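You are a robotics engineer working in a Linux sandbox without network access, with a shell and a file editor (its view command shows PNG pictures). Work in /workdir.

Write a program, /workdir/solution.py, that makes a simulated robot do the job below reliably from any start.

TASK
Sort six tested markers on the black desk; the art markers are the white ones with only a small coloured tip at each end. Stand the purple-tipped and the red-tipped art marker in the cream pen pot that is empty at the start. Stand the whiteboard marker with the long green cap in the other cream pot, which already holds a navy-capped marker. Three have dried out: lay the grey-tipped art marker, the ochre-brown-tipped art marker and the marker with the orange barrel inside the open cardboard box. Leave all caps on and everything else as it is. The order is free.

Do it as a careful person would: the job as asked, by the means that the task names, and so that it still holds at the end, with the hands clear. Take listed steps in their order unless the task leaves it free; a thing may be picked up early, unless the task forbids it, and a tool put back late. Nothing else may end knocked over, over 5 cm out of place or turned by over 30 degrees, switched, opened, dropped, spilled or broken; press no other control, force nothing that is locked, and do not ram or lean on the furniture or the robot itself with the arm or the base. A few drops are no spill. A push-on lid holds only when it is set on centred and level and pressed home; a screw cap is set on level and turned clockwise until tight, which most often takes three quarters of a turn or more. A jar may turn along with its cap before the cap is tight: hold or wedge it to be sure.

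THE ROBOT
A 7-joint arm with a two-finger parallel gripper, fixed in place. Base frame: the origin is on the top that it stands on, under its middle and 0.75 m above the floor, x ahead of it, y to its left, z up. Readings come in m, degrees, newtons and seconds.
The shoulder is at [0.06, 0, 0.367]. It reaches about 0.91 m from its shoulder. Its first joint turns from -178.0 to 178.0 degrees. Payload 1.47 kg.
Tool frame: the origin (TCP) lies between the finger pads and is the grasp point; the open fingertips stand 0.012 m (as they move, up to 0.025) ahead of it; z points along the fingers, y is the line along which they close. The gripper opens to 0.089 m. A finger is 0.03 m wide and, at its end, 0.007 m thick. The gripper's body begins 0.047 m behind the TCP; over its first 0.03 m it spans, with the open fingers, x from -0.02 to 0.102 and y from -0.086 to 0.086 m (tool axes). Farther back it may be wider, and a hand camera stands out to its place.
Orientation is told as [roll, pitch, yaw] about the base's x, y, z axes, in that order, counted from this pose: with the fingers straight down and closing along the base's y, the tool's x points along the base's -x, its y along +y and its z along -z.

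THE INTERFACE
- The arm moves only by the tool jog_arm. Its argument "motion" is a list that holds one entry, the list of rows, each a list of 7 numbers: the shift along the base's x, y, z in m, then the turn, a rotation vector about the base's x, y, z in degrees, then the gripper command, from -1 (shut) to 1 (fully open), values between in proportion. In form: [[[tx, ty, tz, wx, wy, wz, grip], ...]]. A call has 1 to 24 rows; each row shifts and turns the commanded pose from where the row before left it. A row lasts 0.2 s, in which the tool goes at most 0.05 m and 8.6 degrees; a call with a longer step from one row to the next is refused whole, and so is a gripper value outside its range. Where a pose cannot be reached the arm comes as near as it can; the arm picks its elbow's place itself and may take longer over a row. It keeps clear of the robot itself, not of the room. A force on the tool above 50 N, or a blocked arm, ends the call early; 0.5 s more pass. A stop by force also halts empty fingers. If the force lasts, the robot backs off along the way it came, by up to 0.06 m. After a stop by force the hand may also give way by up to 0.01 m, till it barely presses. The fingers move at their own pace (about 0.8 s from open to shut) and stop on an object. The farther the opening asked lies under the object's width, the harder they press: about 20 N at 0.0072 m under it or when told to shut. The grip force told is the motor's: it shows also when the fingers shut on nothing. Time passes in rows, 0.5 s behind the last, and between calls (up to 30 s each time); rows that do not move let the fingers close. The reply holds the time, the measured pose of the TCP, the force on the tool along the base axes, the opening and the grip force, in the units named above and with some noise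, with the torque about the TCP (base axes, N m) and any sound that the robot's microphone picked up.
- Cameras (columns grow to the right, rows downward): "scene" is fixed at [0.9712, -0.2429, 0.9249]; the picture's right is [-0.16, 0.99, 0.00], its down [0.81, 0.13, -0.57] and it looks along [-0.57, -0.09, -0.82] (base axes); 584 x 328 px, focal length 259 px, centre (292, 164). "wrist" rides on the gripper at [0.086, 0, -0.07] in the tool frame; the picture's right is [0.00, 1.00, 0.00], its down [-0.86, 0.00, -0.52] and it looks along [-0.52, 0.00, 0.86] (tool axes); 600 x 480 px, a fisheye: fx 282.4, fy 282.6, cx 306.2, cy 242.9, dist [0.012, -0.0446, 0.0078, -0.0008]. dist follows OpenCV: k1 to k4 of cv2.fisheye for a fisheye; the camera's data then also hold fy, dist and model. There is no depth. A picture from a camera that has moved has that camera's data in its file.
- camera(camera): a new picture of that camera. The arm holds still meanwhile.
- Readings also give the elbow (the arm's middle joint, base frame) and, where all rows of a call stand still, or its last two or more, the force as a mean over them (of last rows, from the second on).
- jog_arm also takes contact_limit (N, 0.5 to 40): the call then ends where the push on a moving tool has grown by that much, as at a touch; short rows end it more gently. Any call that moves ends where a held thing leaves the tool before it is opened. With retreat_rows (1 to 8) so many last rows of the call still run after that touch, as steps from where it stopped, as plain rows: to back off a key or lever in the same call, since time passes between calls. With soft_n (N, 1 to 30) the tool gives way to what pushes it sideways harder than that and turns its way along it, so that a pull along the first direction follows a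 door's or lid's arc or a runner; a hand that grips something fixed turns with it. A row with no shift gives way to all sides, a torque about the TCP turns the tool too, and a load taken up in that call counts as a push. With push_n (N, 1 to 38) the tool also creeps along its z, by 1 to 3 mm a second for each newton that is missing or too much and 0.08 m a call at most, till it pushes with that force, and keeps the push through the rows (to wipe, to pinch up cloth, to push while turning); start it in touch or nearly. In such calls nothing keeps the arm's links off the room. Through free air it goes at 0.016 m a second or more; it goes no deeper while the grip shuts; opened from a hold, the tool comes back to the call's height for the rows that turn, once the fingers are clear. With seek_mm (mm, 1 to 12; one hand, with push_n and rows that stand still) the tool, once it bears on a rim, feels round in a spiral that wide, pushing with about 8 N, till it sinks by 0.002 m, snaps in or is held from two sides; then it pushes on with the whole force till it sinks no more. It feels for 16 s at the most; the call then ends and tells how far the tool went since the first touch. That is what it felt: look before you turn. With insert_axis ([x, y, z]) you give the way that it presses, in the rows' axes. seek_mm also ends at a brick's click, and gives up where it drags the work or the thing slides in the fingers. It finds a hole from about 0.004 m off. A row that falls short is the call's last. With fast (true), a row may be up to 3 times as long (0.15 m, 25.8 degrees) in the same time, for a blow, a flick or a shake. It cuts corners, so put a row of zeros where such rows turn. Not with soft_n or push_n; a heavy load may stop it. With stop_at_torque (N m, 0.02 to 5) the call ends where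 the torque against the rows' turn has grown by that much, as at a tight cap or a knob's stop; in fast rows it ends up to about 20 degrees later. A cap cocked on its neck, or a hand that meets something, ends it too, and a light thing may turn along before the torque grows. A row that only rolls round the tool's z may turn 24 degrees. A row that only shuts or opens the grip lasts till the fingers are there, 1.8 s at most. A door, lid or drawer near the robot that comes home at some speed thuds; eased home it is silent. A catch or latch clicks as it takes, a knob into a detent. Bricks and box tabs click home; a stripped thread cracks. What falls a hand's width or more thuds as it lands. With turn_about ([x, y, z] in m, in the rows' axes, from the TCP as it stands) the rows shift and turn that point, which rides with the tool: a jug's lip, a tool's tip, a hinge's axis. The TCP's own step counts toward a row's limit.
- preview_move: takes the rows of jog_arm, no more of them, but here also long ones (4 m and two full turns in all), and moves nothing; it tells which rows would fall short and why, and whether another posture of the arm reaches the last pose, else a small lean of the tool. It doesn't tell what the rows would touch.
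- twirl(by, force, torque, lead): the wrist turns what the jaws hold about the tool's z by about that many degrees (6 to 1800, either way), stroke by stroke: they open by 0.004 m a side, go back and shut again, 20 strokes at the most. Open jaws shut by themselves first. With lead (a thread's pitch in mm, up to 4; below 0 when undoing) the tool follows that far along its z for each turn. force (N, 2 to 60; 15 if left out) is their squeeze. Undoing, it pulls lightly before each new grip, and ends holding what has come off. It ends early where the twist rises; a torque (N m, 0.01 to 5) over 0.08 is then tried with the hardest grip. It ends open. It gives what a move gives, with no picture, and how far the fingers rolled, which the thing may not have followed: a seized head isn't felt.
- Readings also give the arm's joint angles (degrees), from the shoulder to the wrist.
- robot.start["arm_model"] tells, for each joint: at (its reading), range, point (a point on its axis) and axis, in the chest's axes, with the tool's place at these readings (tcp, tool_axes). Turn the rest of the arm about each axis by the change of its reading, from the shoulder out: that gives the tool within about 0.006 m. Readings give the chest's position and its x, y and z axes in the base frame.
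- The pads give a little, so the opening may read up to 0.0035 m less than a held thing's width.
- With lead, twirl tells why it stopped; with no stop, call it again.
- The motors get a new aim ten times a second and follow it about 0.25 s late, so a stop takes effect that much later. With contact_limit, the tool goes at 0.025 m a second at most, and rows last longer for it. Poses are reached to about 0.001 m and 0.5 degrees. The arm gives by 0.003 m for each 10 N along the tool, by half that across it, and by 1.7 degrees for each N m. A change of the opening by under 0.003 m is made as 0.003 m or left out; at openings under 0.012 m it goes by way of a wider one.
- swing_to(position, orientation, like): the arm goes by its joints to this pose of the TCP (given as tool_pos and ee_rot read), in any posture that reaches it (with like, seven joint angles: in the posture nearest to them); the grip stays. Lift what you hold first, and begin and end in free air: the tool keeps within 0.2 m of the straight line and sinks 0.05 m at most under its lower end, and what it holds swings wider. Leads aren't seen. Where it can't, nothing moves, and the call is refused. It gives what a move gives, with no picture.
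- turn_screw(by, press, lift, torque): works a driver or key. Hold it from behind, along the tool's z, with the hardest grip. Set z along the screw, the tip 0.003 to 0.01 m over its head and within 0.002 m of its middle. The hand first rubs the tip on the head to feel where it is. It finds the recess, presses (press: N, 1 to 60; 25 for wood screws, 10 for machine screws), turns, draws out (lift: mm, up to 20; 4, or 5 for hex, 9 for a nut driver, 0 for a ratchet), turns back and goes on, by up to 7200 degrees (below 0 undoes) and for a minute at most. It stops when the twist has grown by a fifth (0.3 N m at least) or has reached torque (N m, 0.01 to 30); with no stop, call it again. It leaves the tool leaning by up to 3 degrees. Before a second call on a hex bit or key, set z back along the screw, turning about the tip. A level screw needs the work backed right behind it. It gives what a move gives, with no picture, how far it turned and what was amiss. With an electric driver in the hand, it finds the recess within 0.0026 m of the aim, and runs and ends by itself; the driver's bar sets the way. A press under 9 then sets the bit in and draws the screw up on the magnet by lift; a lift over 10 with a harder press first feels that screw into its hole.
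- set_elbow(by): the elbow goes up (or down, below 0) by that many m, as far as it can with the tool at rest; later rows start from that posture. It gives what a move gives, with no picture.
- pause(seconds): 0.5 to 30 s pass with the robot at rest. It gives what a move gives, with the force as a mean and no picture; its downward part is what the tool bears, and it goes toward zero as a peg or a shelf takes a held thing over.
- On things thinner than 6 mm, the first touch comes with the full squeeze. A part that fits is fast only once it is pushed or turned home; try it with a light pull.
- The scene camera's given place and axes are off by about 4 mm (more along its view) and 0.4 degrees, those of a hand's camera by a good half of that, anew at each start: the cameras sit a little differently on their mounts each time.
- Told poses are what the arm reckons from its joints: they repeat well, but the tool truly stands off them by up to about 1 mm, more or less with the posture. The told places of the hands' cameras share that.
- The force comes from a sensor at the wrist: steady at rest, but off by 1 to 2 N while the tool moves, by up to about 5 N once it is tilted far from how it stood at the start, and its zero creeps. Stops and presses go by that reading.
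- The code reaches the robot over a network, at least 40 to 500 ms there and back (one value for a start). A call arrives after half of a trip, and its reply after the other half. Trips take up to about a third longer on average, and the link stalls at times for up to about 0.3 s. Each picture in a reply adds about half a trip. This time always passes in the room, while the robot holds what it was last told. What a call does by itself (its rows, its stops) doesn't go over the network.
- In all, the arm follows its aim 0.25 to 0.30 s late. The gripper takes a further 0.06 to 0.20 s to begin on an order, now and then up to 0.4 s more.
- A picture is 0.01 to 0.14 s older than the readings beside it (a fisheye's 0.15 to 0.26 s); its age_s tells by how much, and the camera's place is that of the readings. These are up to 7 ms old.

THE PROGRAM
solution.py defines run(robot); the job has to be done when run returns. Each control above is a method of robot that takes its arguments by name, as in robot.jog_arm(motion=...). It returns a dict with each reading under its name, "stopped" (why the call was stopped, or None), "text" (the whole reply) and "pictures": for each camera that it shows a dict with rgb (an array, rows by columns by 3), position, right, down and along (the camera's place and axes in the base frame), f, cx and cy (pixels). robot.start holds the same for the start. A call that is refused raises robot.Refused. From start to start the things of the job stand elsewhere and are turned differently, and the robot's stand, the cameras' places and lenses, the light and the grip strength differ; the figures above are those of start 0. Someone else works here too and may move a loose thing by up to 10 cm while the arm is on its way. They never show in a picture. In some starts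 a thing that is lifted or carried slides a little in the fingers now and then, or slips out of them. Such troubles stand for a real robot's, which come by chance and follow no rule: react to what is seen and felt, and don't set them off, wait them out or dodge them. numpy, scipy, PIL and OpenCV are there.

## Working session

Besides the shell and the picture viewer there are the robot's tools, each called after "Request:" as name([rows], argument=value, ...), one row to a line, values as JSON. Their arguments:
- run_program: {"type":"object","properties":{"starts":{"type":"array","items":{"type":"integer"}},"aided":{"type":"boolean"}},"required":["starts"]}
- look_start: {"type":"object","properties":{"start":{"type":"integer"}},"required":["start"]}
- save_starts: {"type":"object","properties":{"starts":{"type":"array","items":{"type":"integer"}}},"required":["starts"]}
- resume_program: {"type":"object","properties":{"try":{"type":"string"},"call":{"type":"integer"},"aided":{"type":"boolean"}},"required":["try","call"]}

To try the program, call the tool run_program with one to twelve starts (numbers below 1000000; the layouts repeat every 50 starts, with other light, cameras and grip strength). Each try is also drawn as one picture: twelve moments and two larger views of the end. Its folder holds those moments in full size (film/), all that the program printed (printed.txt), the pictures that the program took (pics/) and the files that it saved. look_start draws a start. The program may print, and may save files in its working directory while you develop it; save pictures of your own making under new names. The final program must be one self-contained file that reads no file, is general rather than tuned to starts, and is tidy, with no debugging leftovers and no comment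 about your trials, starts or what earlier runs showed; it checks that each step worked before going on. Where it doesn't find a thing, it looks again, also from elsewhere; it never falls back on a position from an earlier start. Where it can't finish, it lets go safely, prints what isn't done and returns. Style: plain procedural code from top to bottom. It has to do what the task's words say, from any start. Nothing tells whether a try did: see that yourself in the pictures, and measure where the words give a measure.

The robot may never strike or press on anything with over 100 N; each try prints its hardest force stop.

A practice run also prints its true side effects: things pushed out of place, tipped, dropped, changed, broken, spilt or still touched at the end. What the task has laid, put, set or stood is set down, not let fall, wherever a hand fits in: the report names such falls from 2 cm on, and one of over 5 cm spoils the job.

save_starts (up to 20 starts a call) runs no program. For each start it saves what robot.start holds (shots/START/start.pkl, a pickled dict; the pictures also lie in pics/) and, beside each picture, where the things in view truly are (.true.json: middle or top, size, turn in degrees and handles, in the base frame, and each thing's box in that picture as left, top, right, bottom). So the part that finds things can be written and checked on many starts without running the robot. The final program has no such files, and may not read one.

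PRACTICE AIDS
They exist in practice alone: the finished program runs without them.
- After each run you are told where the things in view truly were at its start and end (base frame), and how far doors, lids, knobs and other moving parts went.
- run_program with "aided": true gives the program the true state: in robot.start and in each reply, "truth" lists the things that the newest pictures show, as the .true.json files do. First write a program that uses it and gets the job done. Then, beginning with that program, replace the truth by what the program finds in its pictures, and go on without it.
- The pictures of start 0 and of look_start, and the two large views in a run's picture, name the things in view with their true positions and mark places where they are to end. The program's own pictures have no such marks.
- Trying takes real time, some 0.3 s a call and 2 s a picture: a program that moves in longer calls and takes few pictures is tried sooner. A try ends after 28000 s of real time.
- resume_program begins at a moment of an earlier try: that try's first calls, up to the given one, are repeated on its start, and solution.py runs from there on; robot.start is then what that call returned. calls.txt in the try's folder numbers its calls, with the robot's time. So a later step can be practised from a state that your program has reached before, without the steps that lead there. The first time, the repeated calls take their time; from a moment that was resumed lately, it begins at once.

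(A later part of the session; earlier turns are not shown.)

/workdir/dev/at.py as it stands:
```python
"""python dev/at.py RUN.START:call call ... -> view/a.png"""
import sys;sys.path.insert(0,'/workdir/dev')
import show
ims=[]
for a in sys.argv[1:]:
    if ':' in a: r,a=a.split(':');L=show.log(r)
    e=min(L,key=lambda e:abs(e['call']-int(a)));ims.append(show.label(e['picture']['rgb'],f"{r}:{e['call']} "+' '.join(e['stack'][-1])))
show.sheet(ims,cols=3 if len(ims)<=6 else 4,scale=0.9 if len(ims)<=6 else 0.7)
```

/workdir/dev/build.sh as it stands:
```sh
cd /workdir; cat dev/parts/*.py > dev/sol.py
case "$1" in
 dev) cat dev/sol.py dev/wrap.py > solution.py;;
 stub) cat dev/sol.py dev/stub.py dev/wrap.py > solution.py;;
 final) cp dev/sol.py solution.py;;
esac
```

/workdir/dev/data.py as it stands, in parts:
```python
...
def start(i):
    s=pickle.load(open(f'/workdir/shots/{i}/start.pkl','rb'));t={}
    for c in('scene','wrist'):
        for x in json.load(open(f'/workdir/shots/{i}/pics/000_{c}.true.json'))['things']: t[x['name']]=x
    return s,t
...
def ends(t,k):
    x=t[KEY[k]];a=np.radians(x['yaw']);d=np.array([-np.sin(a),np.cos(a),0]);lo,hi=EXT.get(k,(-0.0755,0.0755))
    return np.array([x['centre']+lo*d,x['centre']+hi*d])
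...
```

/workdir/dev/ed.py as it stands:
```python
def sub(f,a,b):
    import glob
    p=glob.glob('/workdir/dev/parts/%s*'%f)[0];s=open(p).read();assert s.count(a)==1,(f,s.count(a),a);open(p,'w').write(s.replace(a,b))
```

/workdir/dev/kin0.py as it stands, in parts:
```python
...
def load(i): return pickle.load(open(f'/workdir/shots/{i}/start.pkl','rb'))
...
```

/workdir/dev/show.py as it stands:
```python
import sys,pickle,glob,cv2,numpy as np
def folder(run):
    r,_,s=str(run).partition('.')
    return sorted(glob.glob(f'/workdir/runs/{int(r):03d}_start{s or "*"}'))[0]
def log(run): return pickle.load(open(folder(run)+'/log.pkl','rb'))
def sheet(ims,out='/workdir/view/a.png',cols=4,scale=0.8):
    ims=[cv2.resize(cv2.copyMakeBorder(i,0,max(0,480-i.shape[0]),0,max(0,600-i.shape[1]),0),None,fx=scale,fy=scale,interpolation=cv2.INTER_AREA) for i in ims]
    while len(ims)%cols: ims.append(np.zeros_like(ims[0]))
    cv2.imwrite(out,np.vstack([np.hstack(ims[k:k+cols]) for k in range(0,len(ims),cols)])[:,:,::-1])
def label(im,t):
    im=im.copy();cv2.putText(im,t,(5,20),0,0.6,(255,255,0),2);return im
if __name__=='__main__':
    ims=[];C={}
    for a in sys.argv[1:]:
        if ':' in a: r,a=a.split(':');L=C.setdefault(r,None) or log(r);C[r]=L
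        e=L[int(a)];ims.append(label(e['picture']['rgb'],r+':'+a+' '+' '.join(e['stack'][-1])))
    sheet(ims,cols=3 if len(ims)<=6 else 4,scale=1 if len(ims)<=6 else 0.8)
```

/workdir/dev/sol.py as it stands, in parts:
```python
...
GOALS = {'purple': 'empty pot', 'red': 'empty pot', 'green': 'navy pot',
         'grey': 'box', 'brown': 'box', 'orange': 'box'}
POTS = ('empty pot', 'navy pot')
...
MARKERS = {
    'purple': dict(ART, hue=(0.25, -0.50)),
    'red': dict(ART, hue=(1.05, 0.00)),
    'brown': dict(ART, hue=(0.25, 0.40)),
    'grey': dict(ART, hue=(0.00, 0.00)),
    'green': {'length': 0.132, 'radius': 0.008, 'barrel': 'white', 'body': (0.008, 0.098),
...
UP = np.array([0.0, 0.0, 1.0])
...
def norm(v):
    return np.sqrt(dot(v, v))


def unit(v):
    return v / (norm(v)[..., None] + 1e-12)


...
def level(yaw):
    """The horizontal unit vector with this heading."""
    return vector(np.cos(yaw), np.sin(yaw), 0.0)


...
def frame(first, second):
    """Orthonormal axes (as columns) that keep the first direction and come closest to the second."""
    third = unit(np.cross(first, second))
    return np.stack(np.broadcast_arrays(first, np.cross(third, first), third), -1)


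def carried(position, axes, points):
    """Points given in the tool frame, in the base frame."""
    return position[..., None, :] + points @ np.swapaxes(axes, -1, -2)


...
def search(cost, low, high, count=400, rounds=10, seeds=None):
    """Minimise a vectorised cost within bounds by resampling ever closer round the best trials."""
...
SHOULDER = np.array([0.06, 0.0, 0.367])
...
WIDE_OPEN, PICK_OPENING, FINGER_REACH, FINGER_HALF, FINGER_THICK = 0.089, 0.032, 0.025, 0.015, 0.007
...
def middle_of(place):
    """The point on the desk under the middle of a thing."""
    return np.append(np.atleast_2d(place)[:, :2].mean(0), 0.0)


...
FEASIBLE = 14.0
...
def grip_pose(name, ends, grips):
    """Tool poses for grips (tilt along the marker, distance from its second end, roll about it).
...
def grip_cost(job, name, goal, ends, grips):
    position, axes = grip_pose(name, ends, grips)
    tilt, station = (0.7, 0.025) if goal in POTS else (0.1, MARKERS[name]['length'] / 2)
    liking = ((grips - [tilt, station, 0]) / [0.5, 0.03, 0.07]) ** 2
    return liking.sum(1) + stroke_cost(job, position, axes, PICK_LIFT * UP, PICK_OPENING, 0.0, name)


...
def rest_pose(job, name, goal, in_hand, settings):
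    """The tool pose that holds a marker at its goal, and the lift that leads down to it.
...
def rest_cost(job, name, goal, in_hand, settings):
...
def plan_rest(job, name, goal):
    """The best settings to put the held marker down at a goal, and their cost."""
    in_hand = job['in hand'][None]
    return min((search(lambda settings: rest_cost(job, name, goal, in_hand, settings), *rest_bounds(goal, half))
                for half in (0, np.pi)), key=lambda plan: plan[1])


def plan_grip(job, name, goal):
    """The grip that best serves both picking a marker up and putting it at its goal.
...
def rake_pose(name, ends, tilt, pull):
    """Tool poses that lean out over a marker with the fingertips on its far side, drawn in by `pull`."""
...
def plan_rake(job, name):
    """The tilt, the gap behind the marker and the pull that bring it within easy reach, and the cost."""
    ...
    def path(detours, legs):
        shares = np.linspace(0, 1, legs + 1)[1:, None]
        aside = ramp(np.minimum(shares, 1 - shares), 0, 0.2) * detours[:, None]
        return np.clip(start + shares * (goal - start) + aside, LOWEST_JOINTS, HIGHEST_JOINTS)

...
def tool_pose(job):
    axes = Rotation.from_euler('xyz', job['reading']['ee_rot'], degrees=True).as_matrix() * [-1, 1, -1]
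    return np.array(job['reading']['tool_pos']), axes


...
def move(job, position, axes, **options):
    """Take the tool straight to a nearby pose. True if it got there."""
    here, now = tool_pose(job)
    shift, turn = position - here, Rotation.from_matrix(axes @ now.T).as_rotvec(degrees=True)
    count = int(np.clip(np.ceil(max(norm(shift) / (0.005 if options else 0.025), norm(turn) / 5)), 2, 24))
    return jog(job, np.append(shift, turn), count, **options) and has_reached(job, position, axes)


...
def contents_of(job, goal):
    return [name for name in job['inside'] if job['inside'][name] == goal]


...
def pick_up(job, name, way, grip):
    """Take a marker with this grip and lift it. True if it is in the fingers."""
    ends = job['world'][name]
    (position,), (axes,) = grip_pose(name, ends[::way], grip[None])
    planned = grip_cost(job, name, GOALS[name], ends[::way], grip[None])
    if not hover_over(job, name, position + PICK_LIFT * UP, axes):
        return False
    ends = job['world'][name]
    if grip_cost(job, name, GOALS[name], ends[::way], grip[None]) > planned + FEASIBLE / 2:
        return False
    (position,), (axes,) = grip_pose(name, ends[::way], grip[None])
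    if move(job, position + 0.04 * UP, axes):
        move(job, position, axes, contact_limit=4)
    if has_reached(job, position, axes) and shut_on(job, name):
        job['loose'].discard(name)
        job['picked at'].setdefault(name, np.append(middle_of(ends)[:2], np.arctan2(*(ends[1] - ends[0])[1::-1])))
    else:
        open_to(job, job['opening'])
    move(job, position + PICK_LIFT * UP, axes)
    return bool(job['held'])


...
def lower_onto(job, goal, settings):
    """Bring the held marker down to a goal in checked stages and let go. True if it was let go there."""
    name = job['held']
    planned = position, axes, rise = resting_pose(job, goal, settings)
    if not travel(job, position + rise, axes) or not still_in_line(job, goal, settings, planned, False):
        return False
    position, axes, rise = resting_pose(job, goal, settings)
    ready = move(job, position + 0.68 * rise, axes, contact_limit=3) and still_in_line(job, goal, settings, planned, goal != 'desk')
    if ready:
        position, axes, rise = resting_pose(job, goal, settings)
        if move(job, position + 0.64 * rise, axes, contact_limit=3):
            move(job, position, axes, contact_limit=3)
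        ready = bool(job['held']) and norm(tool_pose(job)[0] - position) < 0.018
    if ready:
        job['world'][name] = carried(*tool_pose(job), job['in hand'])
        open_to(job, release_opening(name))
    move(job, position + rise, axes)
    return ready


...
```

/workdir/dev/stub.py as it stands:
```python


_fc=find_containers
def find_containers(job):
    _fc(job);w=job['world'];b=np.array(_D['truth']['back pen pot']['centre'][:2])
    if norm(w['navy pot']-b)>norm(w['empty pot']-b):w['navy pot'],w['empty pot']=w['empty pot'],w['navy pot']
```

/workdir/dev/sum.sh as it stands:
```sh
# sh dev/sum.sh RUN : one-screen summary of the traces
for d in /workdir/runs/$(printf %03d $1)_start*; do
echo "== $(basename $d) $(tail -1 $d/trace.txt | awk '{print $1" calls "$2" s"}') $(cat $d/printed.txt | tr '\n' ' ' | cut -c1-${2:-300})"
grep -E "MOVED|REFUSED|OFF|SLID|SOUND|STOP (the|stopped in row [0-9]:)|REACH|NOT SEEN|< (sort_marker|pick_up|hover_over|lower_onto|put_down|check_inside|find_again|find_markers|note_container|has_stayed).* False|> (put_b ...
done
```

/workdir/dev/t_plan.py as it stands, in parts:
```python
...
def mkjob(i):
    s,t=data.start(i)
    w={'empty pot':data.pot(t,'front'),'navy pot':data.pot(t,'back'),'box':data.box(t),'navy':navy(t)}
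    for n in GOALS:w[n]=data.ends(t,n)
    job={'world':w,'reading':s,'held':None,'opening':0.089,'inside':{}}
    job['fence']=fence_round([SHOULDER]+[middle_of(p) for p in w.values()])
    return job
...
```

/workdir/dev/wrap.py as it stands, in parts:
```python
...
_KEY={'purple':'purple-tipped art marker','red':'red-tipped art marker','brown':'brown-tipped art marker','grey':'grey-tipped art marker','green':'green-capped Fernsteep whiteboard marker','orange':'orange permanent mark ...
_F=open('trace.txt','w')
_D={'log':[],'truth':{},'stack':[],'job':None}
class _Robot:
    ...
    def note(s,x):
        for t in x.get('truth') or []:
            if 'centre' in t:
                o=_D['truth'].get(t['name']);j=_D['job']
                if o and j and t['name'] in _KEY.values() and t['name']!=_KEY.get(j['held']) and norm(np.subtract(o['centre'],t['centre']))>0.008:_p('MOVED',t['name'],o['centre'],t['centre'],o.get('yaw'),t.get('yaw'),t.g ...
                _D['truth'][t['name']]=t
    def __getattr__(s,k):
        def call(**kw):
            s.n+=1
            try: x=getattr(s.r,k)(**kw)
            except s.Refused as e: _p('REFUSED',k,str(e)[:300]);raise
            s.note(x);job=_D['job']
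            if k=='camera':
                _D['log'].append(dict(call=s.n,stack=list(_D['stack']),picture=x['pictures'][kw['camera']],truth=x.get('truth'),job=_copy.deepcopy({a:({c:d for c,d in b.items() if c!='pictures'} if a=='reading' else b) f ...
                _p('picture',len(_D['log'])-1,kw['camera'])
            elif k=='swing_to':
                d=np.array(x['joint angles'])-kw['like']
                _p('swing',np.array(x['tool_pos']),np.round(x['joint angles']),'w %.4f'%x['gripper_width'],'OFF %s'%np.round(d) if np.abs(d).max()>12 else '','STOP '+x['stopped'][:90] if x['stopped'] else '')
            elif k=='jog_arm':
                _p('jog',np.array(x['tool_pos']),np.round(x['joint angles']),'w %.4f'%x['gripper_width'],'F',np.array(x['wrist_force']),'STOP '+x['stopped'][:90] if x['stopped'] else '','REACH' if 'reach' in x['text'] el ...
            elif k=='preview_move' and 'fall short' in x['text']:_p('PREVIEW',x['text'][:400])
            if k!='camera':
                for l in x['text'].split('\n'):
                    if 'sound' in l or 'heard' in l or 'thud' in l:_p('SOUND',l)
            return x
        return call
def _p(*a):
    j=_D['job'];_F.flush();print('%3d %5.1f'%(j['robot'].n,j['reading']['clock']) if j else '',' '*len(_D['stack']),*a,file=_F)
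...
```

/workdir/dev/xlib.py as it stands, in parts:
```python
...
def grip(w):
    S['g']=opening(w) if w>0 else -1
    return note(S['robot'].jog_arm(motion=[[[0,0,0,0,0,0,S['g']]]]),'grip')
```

```bash
cd /workdir/dev && cat > t_pitch.py <<'EOF'
import glob,re,sys,numpy as np
rows=[]
for f in sorted(glob.glob('/workdir/runs/0*/trace.txt')):
    if int(f.split('/')[-2][:3]) not in map(int,sys.argv[1:]):continue
    cur=None
    for l in open(f):
        m=re.search(r'plan_grip (\w+) .*\[(.*)\], ([\d.]+)\)',l)
        if m:cur=[f.split('/')[-2][4:],m[1],[float(x) for x in m[2].split(',')],[],[]];rows.append(cur)
        m=re.search(r'note_held.*ERR mm \[(.*)\] yaw \S+ tilt (\d+)/([\d.]+)',l)
        if m and cur:cur[3].append(round(min(abs(float(m[2])-float(m[3])),abs(180-float(m[2])-float(m[3])))));cur[4].append(round(np.linalg.norm([float(x) for x in m[1].split()])))
rows=[r for r in rows if r[3]]
rows.sort(key=lambda r:-max(r[3]))
print(len(rows),np.percentile([max(r[3]) for r in rows],[50,75,90]))
for r in rows[:22]:print(*r)
EOF
python t_pitch.py 9 11; python at.py 14.109:60 65 69 14.115:72 74 79
```

```text
127 [1. 2. 4.]
start4 grey [0.472, 0.075, -0.006] [2, 11, 10, 10, 10, 12, 10, 10, 5, 28, 28, 28, 0, 0, 0, 2] [1, 2, 2, 1, 1, 1, 1, 1, 24, 23, 22, 23, 3, 3, 3, 2]
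start75 brown [0.225, 0.074, 0.007] [1, 1, 1, 14, 16, 17, 16, 17, 17] [1, 1, 1, 4, 3, 3, 3, 4, 3]
start24 orange [0.588, 0.059, 0.008] [2, 12, 9, 9, 7, 6, 16, 11, 12, 11] [1, 4, 2, 2, 3, 6, 4, 4, 4, 5]
start4 orange [0.465, 0.069, -0.004] [3, 1, 0, 2, 0, 0, 2, 4, 5, 1, 5, 5, 7, 2, 4, 14, 14, 11] [13, 1, 1, 3, 1, 1, 1, 3, 4, 24, 2, 4, 3, 29, 64, 62, 62, 60]
start11 grey [0.47, 0.075, 0.018] [11, 10, 10, 8] [3, 3, 4, 4]
start50 brown [0.238, 0.072, 0.006] [0, 0, 0, 7, 11, 11] [3, 3, 2, 3, 2, 3]
start14 green [0.877, 0.026, 0.022] [8, 4, 3] [12, 4, 4]
start11 orange [0.474, 0.073, 0.006] [6, 7, 6, 1, 2, 1] [20, 19, 21, 3, 4, 4]
start3 orange [0.296, 0.075, 0.006] [6, 1] [2, 2]
start1 orange [0.267, 0.07, 0.008] [3, 5, 2, 0] [5, 1, 2, 1]
start14 grey [0.448, 0.062, 0.012] [4, 3, 5, 2] [2, 3, 2, 6]
start6 green [0.468, 0.018, 0.043] [4, 5, 4] [3, 3, 4]
start1 purple [0.712, 0.024, -0.0] [4, 3, 1] [4, 3, 3]
start11 green [0.653, 0.018, -0.004] [3, 3, 4] [2, 3, 4]
start11 red [0.492, 0.017, -0.025] [2, 4, 2] [3, 4, 4]
start24 purple [0.689, 0.026, -0.001] [4, 2, 2] [3, 2, 2]
start86 orange [0.498, 0.058, -0.004] [3, 4, 4] [18, 2, 2]
start1 red [0.663, 0.02, -0.002] [3, 1, 1] [5, 3, 2]
start14 purple [0.683, 0.024, -0.001] [2, 0, 3] [4, 5, 5]
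start14 red [0.583, 0.016, -0.001] [1, 3, 2] [2, 5, 5]
start24 red [0.514, 0.02, -0.008] [3, 0, 2] [3, 3, 2]
start27 green [0.834, 0.019, 0.019] [2, 1, 3] [2, 1, 3]
```

View /workdir/view/a.png

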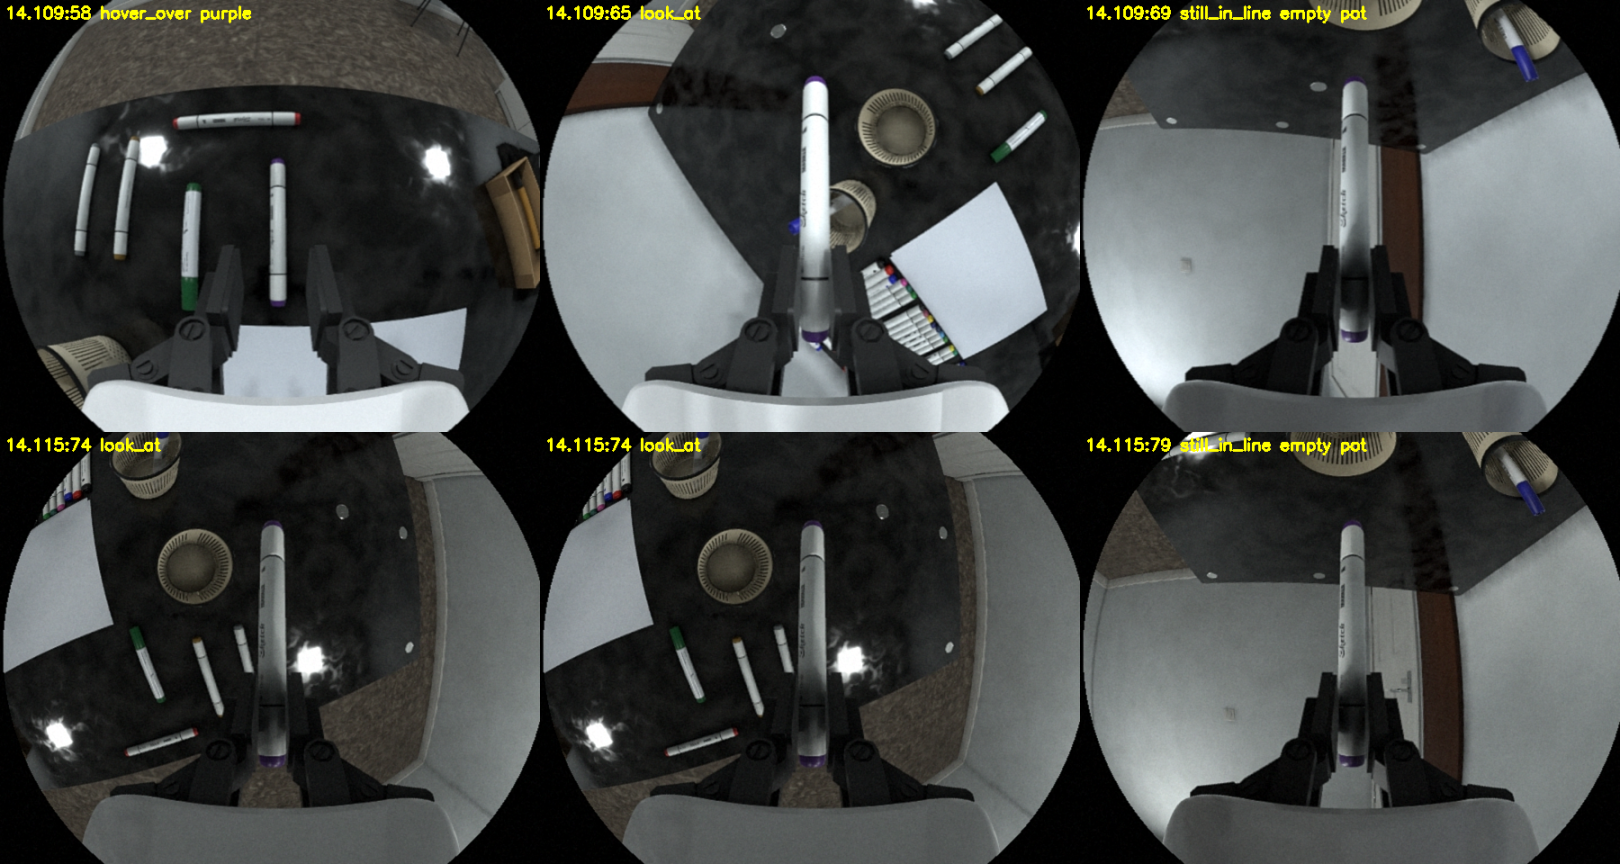

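```bash
cd /workdir/dev && cat t_plan.py; cat data.py | head -40
```

```text
import sys,time;sys.path.insert(0,'/workdir/dev')
from sol import *;import sol,data
np.set_printoptions(precision=2,suppress=True,linewidth=220)
def navy(t):
    p=data.pot(t,'back');a=np.radians(t['back pen pot']['yaw']+40);d=level(a)
    f=np.array([*p,0.008])-0.028*d;return np.array([f,f+0.14*unit(0.0635*d+0.105*UP)])
def mkjob(i):
    s,t=data.start(i)
    w={'empty pot':data.pot(t,'front'),'navy pot':data.pot(t,'back'),'box':data.box(t),'navy':navy(t)}
    for n in GOALS:w[n]=data.ends(t,n)
    job={'world':w,'reading':s,'held':None,'opening':0.089,'inside':{}}
    job['fence']=fence_round([SHOULDER]+[middle_of(p) for p in w.values()])
    return job
if __name__=='__main__':
  q=RANDOM.uniform([-1,-0.3,-0.5,0.6,-1,-0.5,-2.5],[1,1,0.5,2.5,1,1.8,2.5],(500,7));_,_,p,R=chain_of(q)
  t0=time.time();q2,c=joints_for(p,R);_,_,p2,R2=chain_of(q2);print('ik',time.time()-t0,np.percentile(norm(p-p2),[50,90,99]),np.abs(R-R2).max((1,2))[c<14].max(),np.percentile(c,[50,90,99]))
  for i in map(int,sys.argv[1:]):
    job=mkjob(i);w=job['world'];print('start',i)
    for n in sorted(GOALS,key=lambda n:norm(middle_of(w[n])[:2]-SHOULDER[:2])):
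        t0=time.time();g=GOALS[n];way,grip,c=plan_grip(job,n,g)
        if c>FEASIBLE:
            r,rc=plan_rake(job,n);print('   cost %.0f rake'%c,r*[57.3,1e3,1e3],'%.1f'%rc);w[n]=w[n]-r[2]*rake_pose(n,w[n],0,0)[2];way,grip,c=plan_grip(job,n,g)
        p,R=grip_pose(n,w[n][::way],grip[None]);job['in hand']=((w[n]-p[0])@R[0]);t1=time.time()
        st,c2=plan_rest(job,n,g);p2,R2,l=rest_pose(job,n,g,job['in hand'][None],st[None]);w[n]=carried(p2[0],R2[0],job['in hand']);job['inside'][n]=g
        sc=[1e3,1e3,57.3,1e3]+([1e3,1e3] if g in POTS else [57.3])
        print('  %-6s %2d'%(n,way),np.round(grip*[57.3,1e3,57.3]),'%.1f'%c,np.round(np.degrees(joints_for(p,R)[0][0])),'|',np.round(st*sc),'%.1f'%c2,np.round(np.degrees(joints_for(p2,R2)[0][0])),'%.1fs %.1fs'%(t1-t0,time.time()-t1))
import json,pickle,numpy as np
def start(i):
    s=pickle.load(open(f'/workdir/shots/{i}/start.pkl','rb'));t={}
    for c in('scene','wrist'):
        for x in json.load(open(f'/workdir/shots/{i}/pics/000_{c}.true.json'))['things']: t[x['name']]=x
    return s,t
KEY={'purple':'purple-tipped art marker','red':'red-tipped art marker','brown':'brown-tipped art marker','grey':'grey-tipped art marker','green':'green-capped Fernsteep whiteboard marker','orange':'orange permanent marker'}
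EXT={'green':(-0.061,0.071),'orange':(-0.0705,0.076)}
def ends(t,k):
    x=t[KEY[k]];a=np.radians(x['yaw']);d=np.array([-np.sin(a),np.cos(a),0]);lo,hi=EXT.get(k,(-0.0755,0.0755))
    return np.array([x['centre']+lo*d,x['centre']+hi*d])
def box(t):
    x=t['cardboard box'];return np.array([*x.get('centre',x.get('top'))[:2],np.radians(x['yaw'])])
def pot(t,n): return np.array(t[n+' pen pot']['centre'][:2])
```

```bash
cd /workdir && cp -r dev/parts dev/parts_v2 && cat > /tmp/e1.py <<'EOF'
import sys;sys.path.insert(0,'/workdir/dev')
from ed import sub
sub('4','''    """Tool poses for grips (tilt along the marker, distance from its second end, roll about it).

    The first end points to the camera's side, and the fingertips stop just short of the surface.
    """
    tilt, station, roll = (grips[:, k:k + 1] for k in range(3))
    along, above, aside = frame(unit(ends[0] - ends[1]), UP).T
    above = np.cos(roll) * above + np.sin(roll) * aside
''','''    """Tool poses for grips: the tilt along the marker and the distance from its second end.

    The first end points to the camera's side, and the fingertips stop just short of the surface.
    """
    tilt, station = grips[:, :1], grips[:, 1:]
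    along, above, _ = frame(unit(ends[0] - ends[1]), UP).T
''')
sub('4',"    depth = MARKERS[name]['radius'] - 0.0012 - (PICK_OPENING / 2 + FINGER_THICK) * np.tan(np.abs(roll))\n","    depth = MARKERS[name]['radius'] - 0.001\n")
sub('4','''        return [0.45, 0.016, -0.13], [0.95, 0.034, 0.13]
    return [-0.35, 0.3 * length, -0.13], [0.8, 0.7 * length, 0.13]''','''        return [0.45, 0.016], [0.95, 0.034]
    return [-0.35, 0.3 * length], [0.8, 0.7 * length]''')
sub('4',"((grips - [tilt, station, 0]) / [0.5, 0.03, 0.07]) ** 2","((grips - [tilt, station]) / [0.5, 0.03]) ** 2")
sub('4',"grip_pose(name, ends, trials[:, :3])","grip_pose(name, ends, trials[:, :2])")
sub('4',"grip_cost(job, name, goal, ends, trials[:, :3]) + rest_cost(job, name, goal, in_hand, trials[:, 3:])","grip_cost(job, name, goal, ends, trials[:, :2]) + rest_cost(job, name, goal, in_hand, trials[:, 2:])")
sub('4',"plans.append((way, best[:3],","plans.append((way, best[:2],")
sub('3',"WIDE_OPEN, PICK_OPENING, FINGER_REACH, FINGER_HALF, FINGER_THICK = 0.089, 0.032, 0.025, 0.015, 0.007","WIDE_OPEN, PICK_OPENING, FINGER_REACH, FINGER_HALF = 0.089, 0.032, 0.025, 0.015")
EOF
python /tmp/e1.py; sh dev/build.sh dev; cat > dev/t_plan2.py <<'EOF'
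from t_plan import *
from multiprocessing import Pool
def one(i):
    try:job=mkjob(i)
    except Exception as e:return '%d %r'%(i,e)
    w=job['world'];o='%2d'%i
    for n in sorted(GOALS,key=lambda n:(n!='orange',norm(middle_of(w[n])[:2]-SHOULDER[:2]))):
        g=GOALS[n];way,grip,c=plan_grip(job,n,g);o+=' | %s %.1f'%(n[:3],c)
        if c>FEASIBLE:
            r,rc=plan_rake(job,n);w[n]=w[n]-r[2]*rake_pose(n,w[n],0,0)[2];way,grip,c=plan_grip(job,n,g);o+=' R%.0f(%.1f) %.1f'%(1e3*r[2],rc,c)
        p,R=grip_pose(n,w[n][::way],grip[None]);job['in hand']=((w[n]-p[0])@R[0])
        st,c2=plan_rest(job,n,g);p2,R2,l=rest_pose(job,n,g,job['in hand'][None],st[None]);w[n]=carried(p2[0],R2[0],job['in hand']);job['inside'][n]=g
        o+=' g%.0f'%(1e3*st[3])
    return o
if __name__=='__main__':
    for o in Pool(2).map(one,list(map(int,sys.argv[1:]))):print(o)
EOF
cd dev; time python t_plan2.py 0 1 2 3 4 5 7 11 12 13 14 16 20 24 25 27 32 36 38 39
```

```text
 0 | ora 2.3 g7 | pur 0.2 g0 | red 0.2 g1 | gre 1.9 g2 | bro 3.1 g8 | gre 214.4 R67(0.2) 5.3 g23
 1 | ora 1.7 g2 | pur 0.1 g0 | red 0.3 g0 | gre 3.2 g8 | bro 1.9 g3 | gre 120.6 R50(0.1) 3.2 g17
 2 | ora 1.6 g3 | pur 0.1 g0 | red 0.1 g0 | gre 3.3 g6 | bro 277.7 R80(0.2) 1.9 g3 | gre 649.2 R150(3.2) 3.5 g19
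 3 | ora 3.1 g4 | pur 0.1 g0 | red 0.3 g2 | gre 3.0 g9 | bro 279.9 R80(0.2) 3.8 g10 | gre 651.5 R150(3.2) 5.6 g23
 4 | ora 2.2 g2 | pur 0.1 g0 | red 0.1 g0 | gre 3.7 g6 | bro 284.7 R80(0.2) 3.2 g4 | gre 652.2 R150(3.2) 3.4 g17
 5 | ora 1.6 g3 | pur 0.1 g0 | red 0.2 g0 | gre 1.6 g4 | bro 1.7 g2 | gre 120.4 R50(0.1) 3.5 g19
 7 | ora 2.0 g3 | pur 0.1 g0 | red 0.2 g0 | gre 2.3 g7 | bro 1.9 g3 | gre 122.5 R50(0.1) 3.1 g16
11 | ora 2.0 g3 | gre 2.1 g2 | bro 3.5 g17 | gre 2.3 g4 | pur 0.1 g0 | red 1.5 g7
12 | ora 1.6 g2 | pur 0.2 g0 | red 0.2 g0 | gre 3.6 g4 | bro 1.6 g1 | gre 120.5 R50(0.1) 3.3 g18
13 | ora 4.3 g14 | gre 5.9 g19 | bro 10.1 g32 | gre 2.1 g2 | pur 0.1 g0 | red 1.2 g4
14 | ora 2.9 g6 | gre 3.3 g8 | bro 4.9 g21 | gre 2.4 g7 | pur 0.1 g0 | red 0.3 g0
16 | ora 1.8 g3 | pur 0.1 g0 | red 0.2 g0 | gre 3.0 g4 | bro 279.1 R80(0.2) 2.0 g3 | gre 649.8 R150(3.2) 3.6 g19
20 | ora 1.9 g3 | pur 0.1 g0 | red 0.3 g0 | gre 1.9 g3 | bro 2.0 g4 | gre 120.9 R50(0.1) 3.7 g19
24 | ora 2.7 g1 | gre 2.7 g1 | bro 3.9 g17 | gre 2.4 g8 | pur 0.1 g0 | red 1.0 g2
25 | ora 1.7 g4 | pur 0.1 g0 | red 0.2 g1 | gre 4.2 g10 | bro 277.7 R80(0.2) 2.2 g5 | gre 649.6 R150(3.2) 4.0 g21
27 | ora 2.0 g2 | pur 0.1 g0 | red 0.1 g0 | gre 2.0 g11 | bro 1.9 g3 | gre 218.3 R71(0.2) 3.7 g20
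32 | ora 2.5 g4 | pur 0.2 g0 | red 0.2 g0 | gre 1.6 g5 | bro 3.0 g8 | gre 214.2 R67(0.2) 5.1 g23
36 | ora 2.8 g6 | gre 3.1 g9 | bro 5.4 g23 | gre 2.4 g4 | pur 0.1 g0 | red 0.5 g2
38 | ora 2.5 g3 | pur 0.2 g0 | red 0.2 g0 | gre 2.0 g6 | bro 2.5 g6 | gre 214.1 R67(0.2) 5.1 g23
39 | ora 2.5 g2 | gre 2.8 g3 | bro 3.7 g18 | gre 2.5 g4 | pur 0.1 g0 | red 0.8 g2
real	4m29.206s
user	7m50.529s
sys	0m15.123s
```

```bash
cd /workdir/dev && python - <<'EOF'
import glob,pickle,numpy as np
np.set_printoptions(precision=3,suppress=True,linewidth=200)
for f in sorted(glob.glob('/workdir/runs/01[24]*/log.pkl')):
    L=pickle.load(open(f,'rb'));first={}
    for e in L:
        for n in e['job']['loose']:first.setdefault(n,e['job']['world'][n].mean(0)[:2])
    print(f.split('/')[-2],*[np.round(first[n]*100).astype(int) for n in('orange','purple','red','green','brown','grey')])
EOF
```

```text
012_start100 [ 37 -28] [ 43 -34] [ 37 -47] [ 51 -39] [ 53 -49] [ 58 -54]
012_start101 [46  6] [54  7] [59 -6] [63  9] [72  3] [79  3]
012_start102 [56  6] [64  7] [69 -6] [73  9] [82  3] [89  3]
012_start108 [56  6] [64  7] [69 -6] [73  9] [82  3] [89  3]
012_start110 [46  6] [54  7] [59 -6] [63  9] [72  3] [79  3]
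012_start111 [59 22] [51 23] [46 36] [42 21] [33 27] [26 27]
012_start112 [46  6] [54  7] [59 -6] [63  9] [72  3] [79  3]
012_start116 [56  6] [64  7] [69 -6] [73  9] [82  3] [89  3]
012_start127 [28 37] [33 43] [46 37] [39 51] [49 53] [54 58]
012_start139 [59 24] [51 23] [46 36] [42 21] [33 27] [26 27]
014_start107 [46  6] [54  7] [59 -6] [63  9] [72  3] [79  3]
014_start109 [56  8] [64  7] [69 -6] [73  9] [82  3] [90  3]
014_start115 [56  9] [64  7] [69 -5] [73  9] [82  3] [89  3]
014_start118 [56  7] [64  7] [69 -6] [73  9] [82  3] [89  3]
014_start119 [57  7] [64  7] [69 -6] [73  9] [82  3] [89  3]
014_start120 [46  8] [54  7] [59 -6] [63  9] [72  3] [78  3]
014_start121 [46  9] [54  7] [59 -6] [63  9] [72  3] [79  3]
014_start122 [46  7] [54  7] [59 -5] [63  9] [72  3] [79  3]
014_start123 [56  6] [64  7] [69 -6] [74  8] [82  3] [90  3]
014_start125 [56  7] [64  7] [69 -6] [73  9] [82  3] [89  3]
014_start126 [56  6] [64  7] [69 -6] [73  9] [82  3] [89  3]
014_start128 [56  6] [64  7] [69 -6] [73  9] [82  3] [89  3]
```

```bash
cd /workdir && cat > /tmp/e1.py <<'EOF'
import sys;sys.path.insert(0,'/workdir/dev')
from ed import sub
sub('7','''    if move(job, position + 0.04 * UP, axes):
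        move(job, position, axes, contact_limit=4)
    if has_reached''','''    if move(job, position + 0.04 * UP, axes, contact_limit=4):
        move(job, position - 0.0035 * UP, axes, contact_limit=3)
        move(job, tool_pose(job)[0] + 0.001 * UP, axes)
    if has_reached''')
sub('7','''        if move(job, position + 0.64 * rise, axes, contact_limit=3):
            move(job, position, axes, contact_limit=3)
        ready = bool(job['held']) and norm(tool_pose(job)[0] - position) < 0.018
''','''        by_touch = 0.0 if goal in POTS else settings[3] + 0.001
        if move(job, position + 0.64 * rise, axes, contact_limit=3):
            move(job, position - by_touch * UP, axes, contact_limit=3)
        ready = bool(job['held']) and tool_pose(job)[0][2] < position[2] + max(0.018 - by_touch, 0.005)
''')
sub('5',"(0.005 if options else 0.025)","(0.003 if options else 0.025)")
p='/workdir/dev/wrap.py';s=open(p).read()
s=s.replace('''            s.note(x);job=_D['job']
''','''            s.note(x);job=_D['job']
            if _TROUBLE.get('drop') and job['held'] and k in('swing_to','jog_arm') and 'contact_limit' not in kw and x['tool_pos'][2]>0.125 and x['gripper_width']>0.01 and s.rng.random()<_TROUBLE['drop']:
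                d=s.rng.uniform(0,0.015)*level(s.rng.uniform(0,7))
                s.r.jog_arm(motion=[[[*d,0,0,0,g] for g in(-1,-0.3,-0.3,-0.3)]])
                x=dict(s.r.jog_arm(motion=[[[0,0,0,0,0,0,-1]]]),stopped='the held thing left the tool (test)');s.note(x);_p('TESTDROP',job['held'],np.array(x['tool_pos']))
            if _TROUBLE.get('move') and k=='swing_to' and len(job['picked at'])+len(job['loose'])>5 and s.rng.random()<_TROUBLE['move']:
                aim=[n for f in _D['stack'][::-1] for n in f[1:] if n in job['loose'] or n in POTS+('box',)]
                n=aim[0] if aim and s.rng.random()<0.7 else s.rng.choice([*job['loose'],*POTS,'box'])
                if n not in s.moved:
                    s.moved.add(n);w=job['world'];d=s.rng.uniform(0.02,0.1)*level(s.rng.uniform(0,7));a=s.rng.uniform(-0.5,0.5);m=middle_of(w[n]);T=Rotation.from_rotvec(a*UP).as_matrix()
                    for o in ([n] if n in MARKERS else contents_of(job,n)):w[o]=carried(m+d,T,w[o]-m)
                    if n not in MARKERS:w[n]=w[n]+[d[0],d[1],a][:len(w[n])]
                    _p('TESTMOVE',n,d,'%.2f'%a)
''')
s=s.replace("s.n=0;","s.n=0;s.moved=set();s.rng=np.random.default_rng(int(r.start['pictures']['scene']['rgb'].sum())+_TROUBLE.get('seed',0));")
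s=s.replace("_F=open(","_TROUBLE={}\n_F=open(")
open(p,'w').write(s)
p='/workdir/dev/build.sh';s=open(p).read()
s=s.replace(" dev) cat dev/sol.py dev/wrap.py > solution.py;;",""" dev) cat dev/sol.py dev/wrap.py > solution.py; [ -n "$2" ] && echo "_TROUBLE.update($2)" >> solution.py;;""")
open(p,'w').write(s)
EOF
python /tmp/e1.py; sh dev/build.sh dev "drop=0.07"; tail -2 solution.py; sed -i 's/grep -E "MOVED|REFUSED|OFF|/grep -E "TEST|MOVED|/; s/|SOUND|/|/' dev/sum.sh; python -c "
import ast;ast.parse(open('/workdir/solution.py').read())"
```

```text
        _F.close();_pk.dump(_D['log'],open('log.pkl','wb'));print('cpu %.0f real %.0f'%(_time.process_time(),_time.time()-t0))
_TROUBLE.update(drop=0.07)
```

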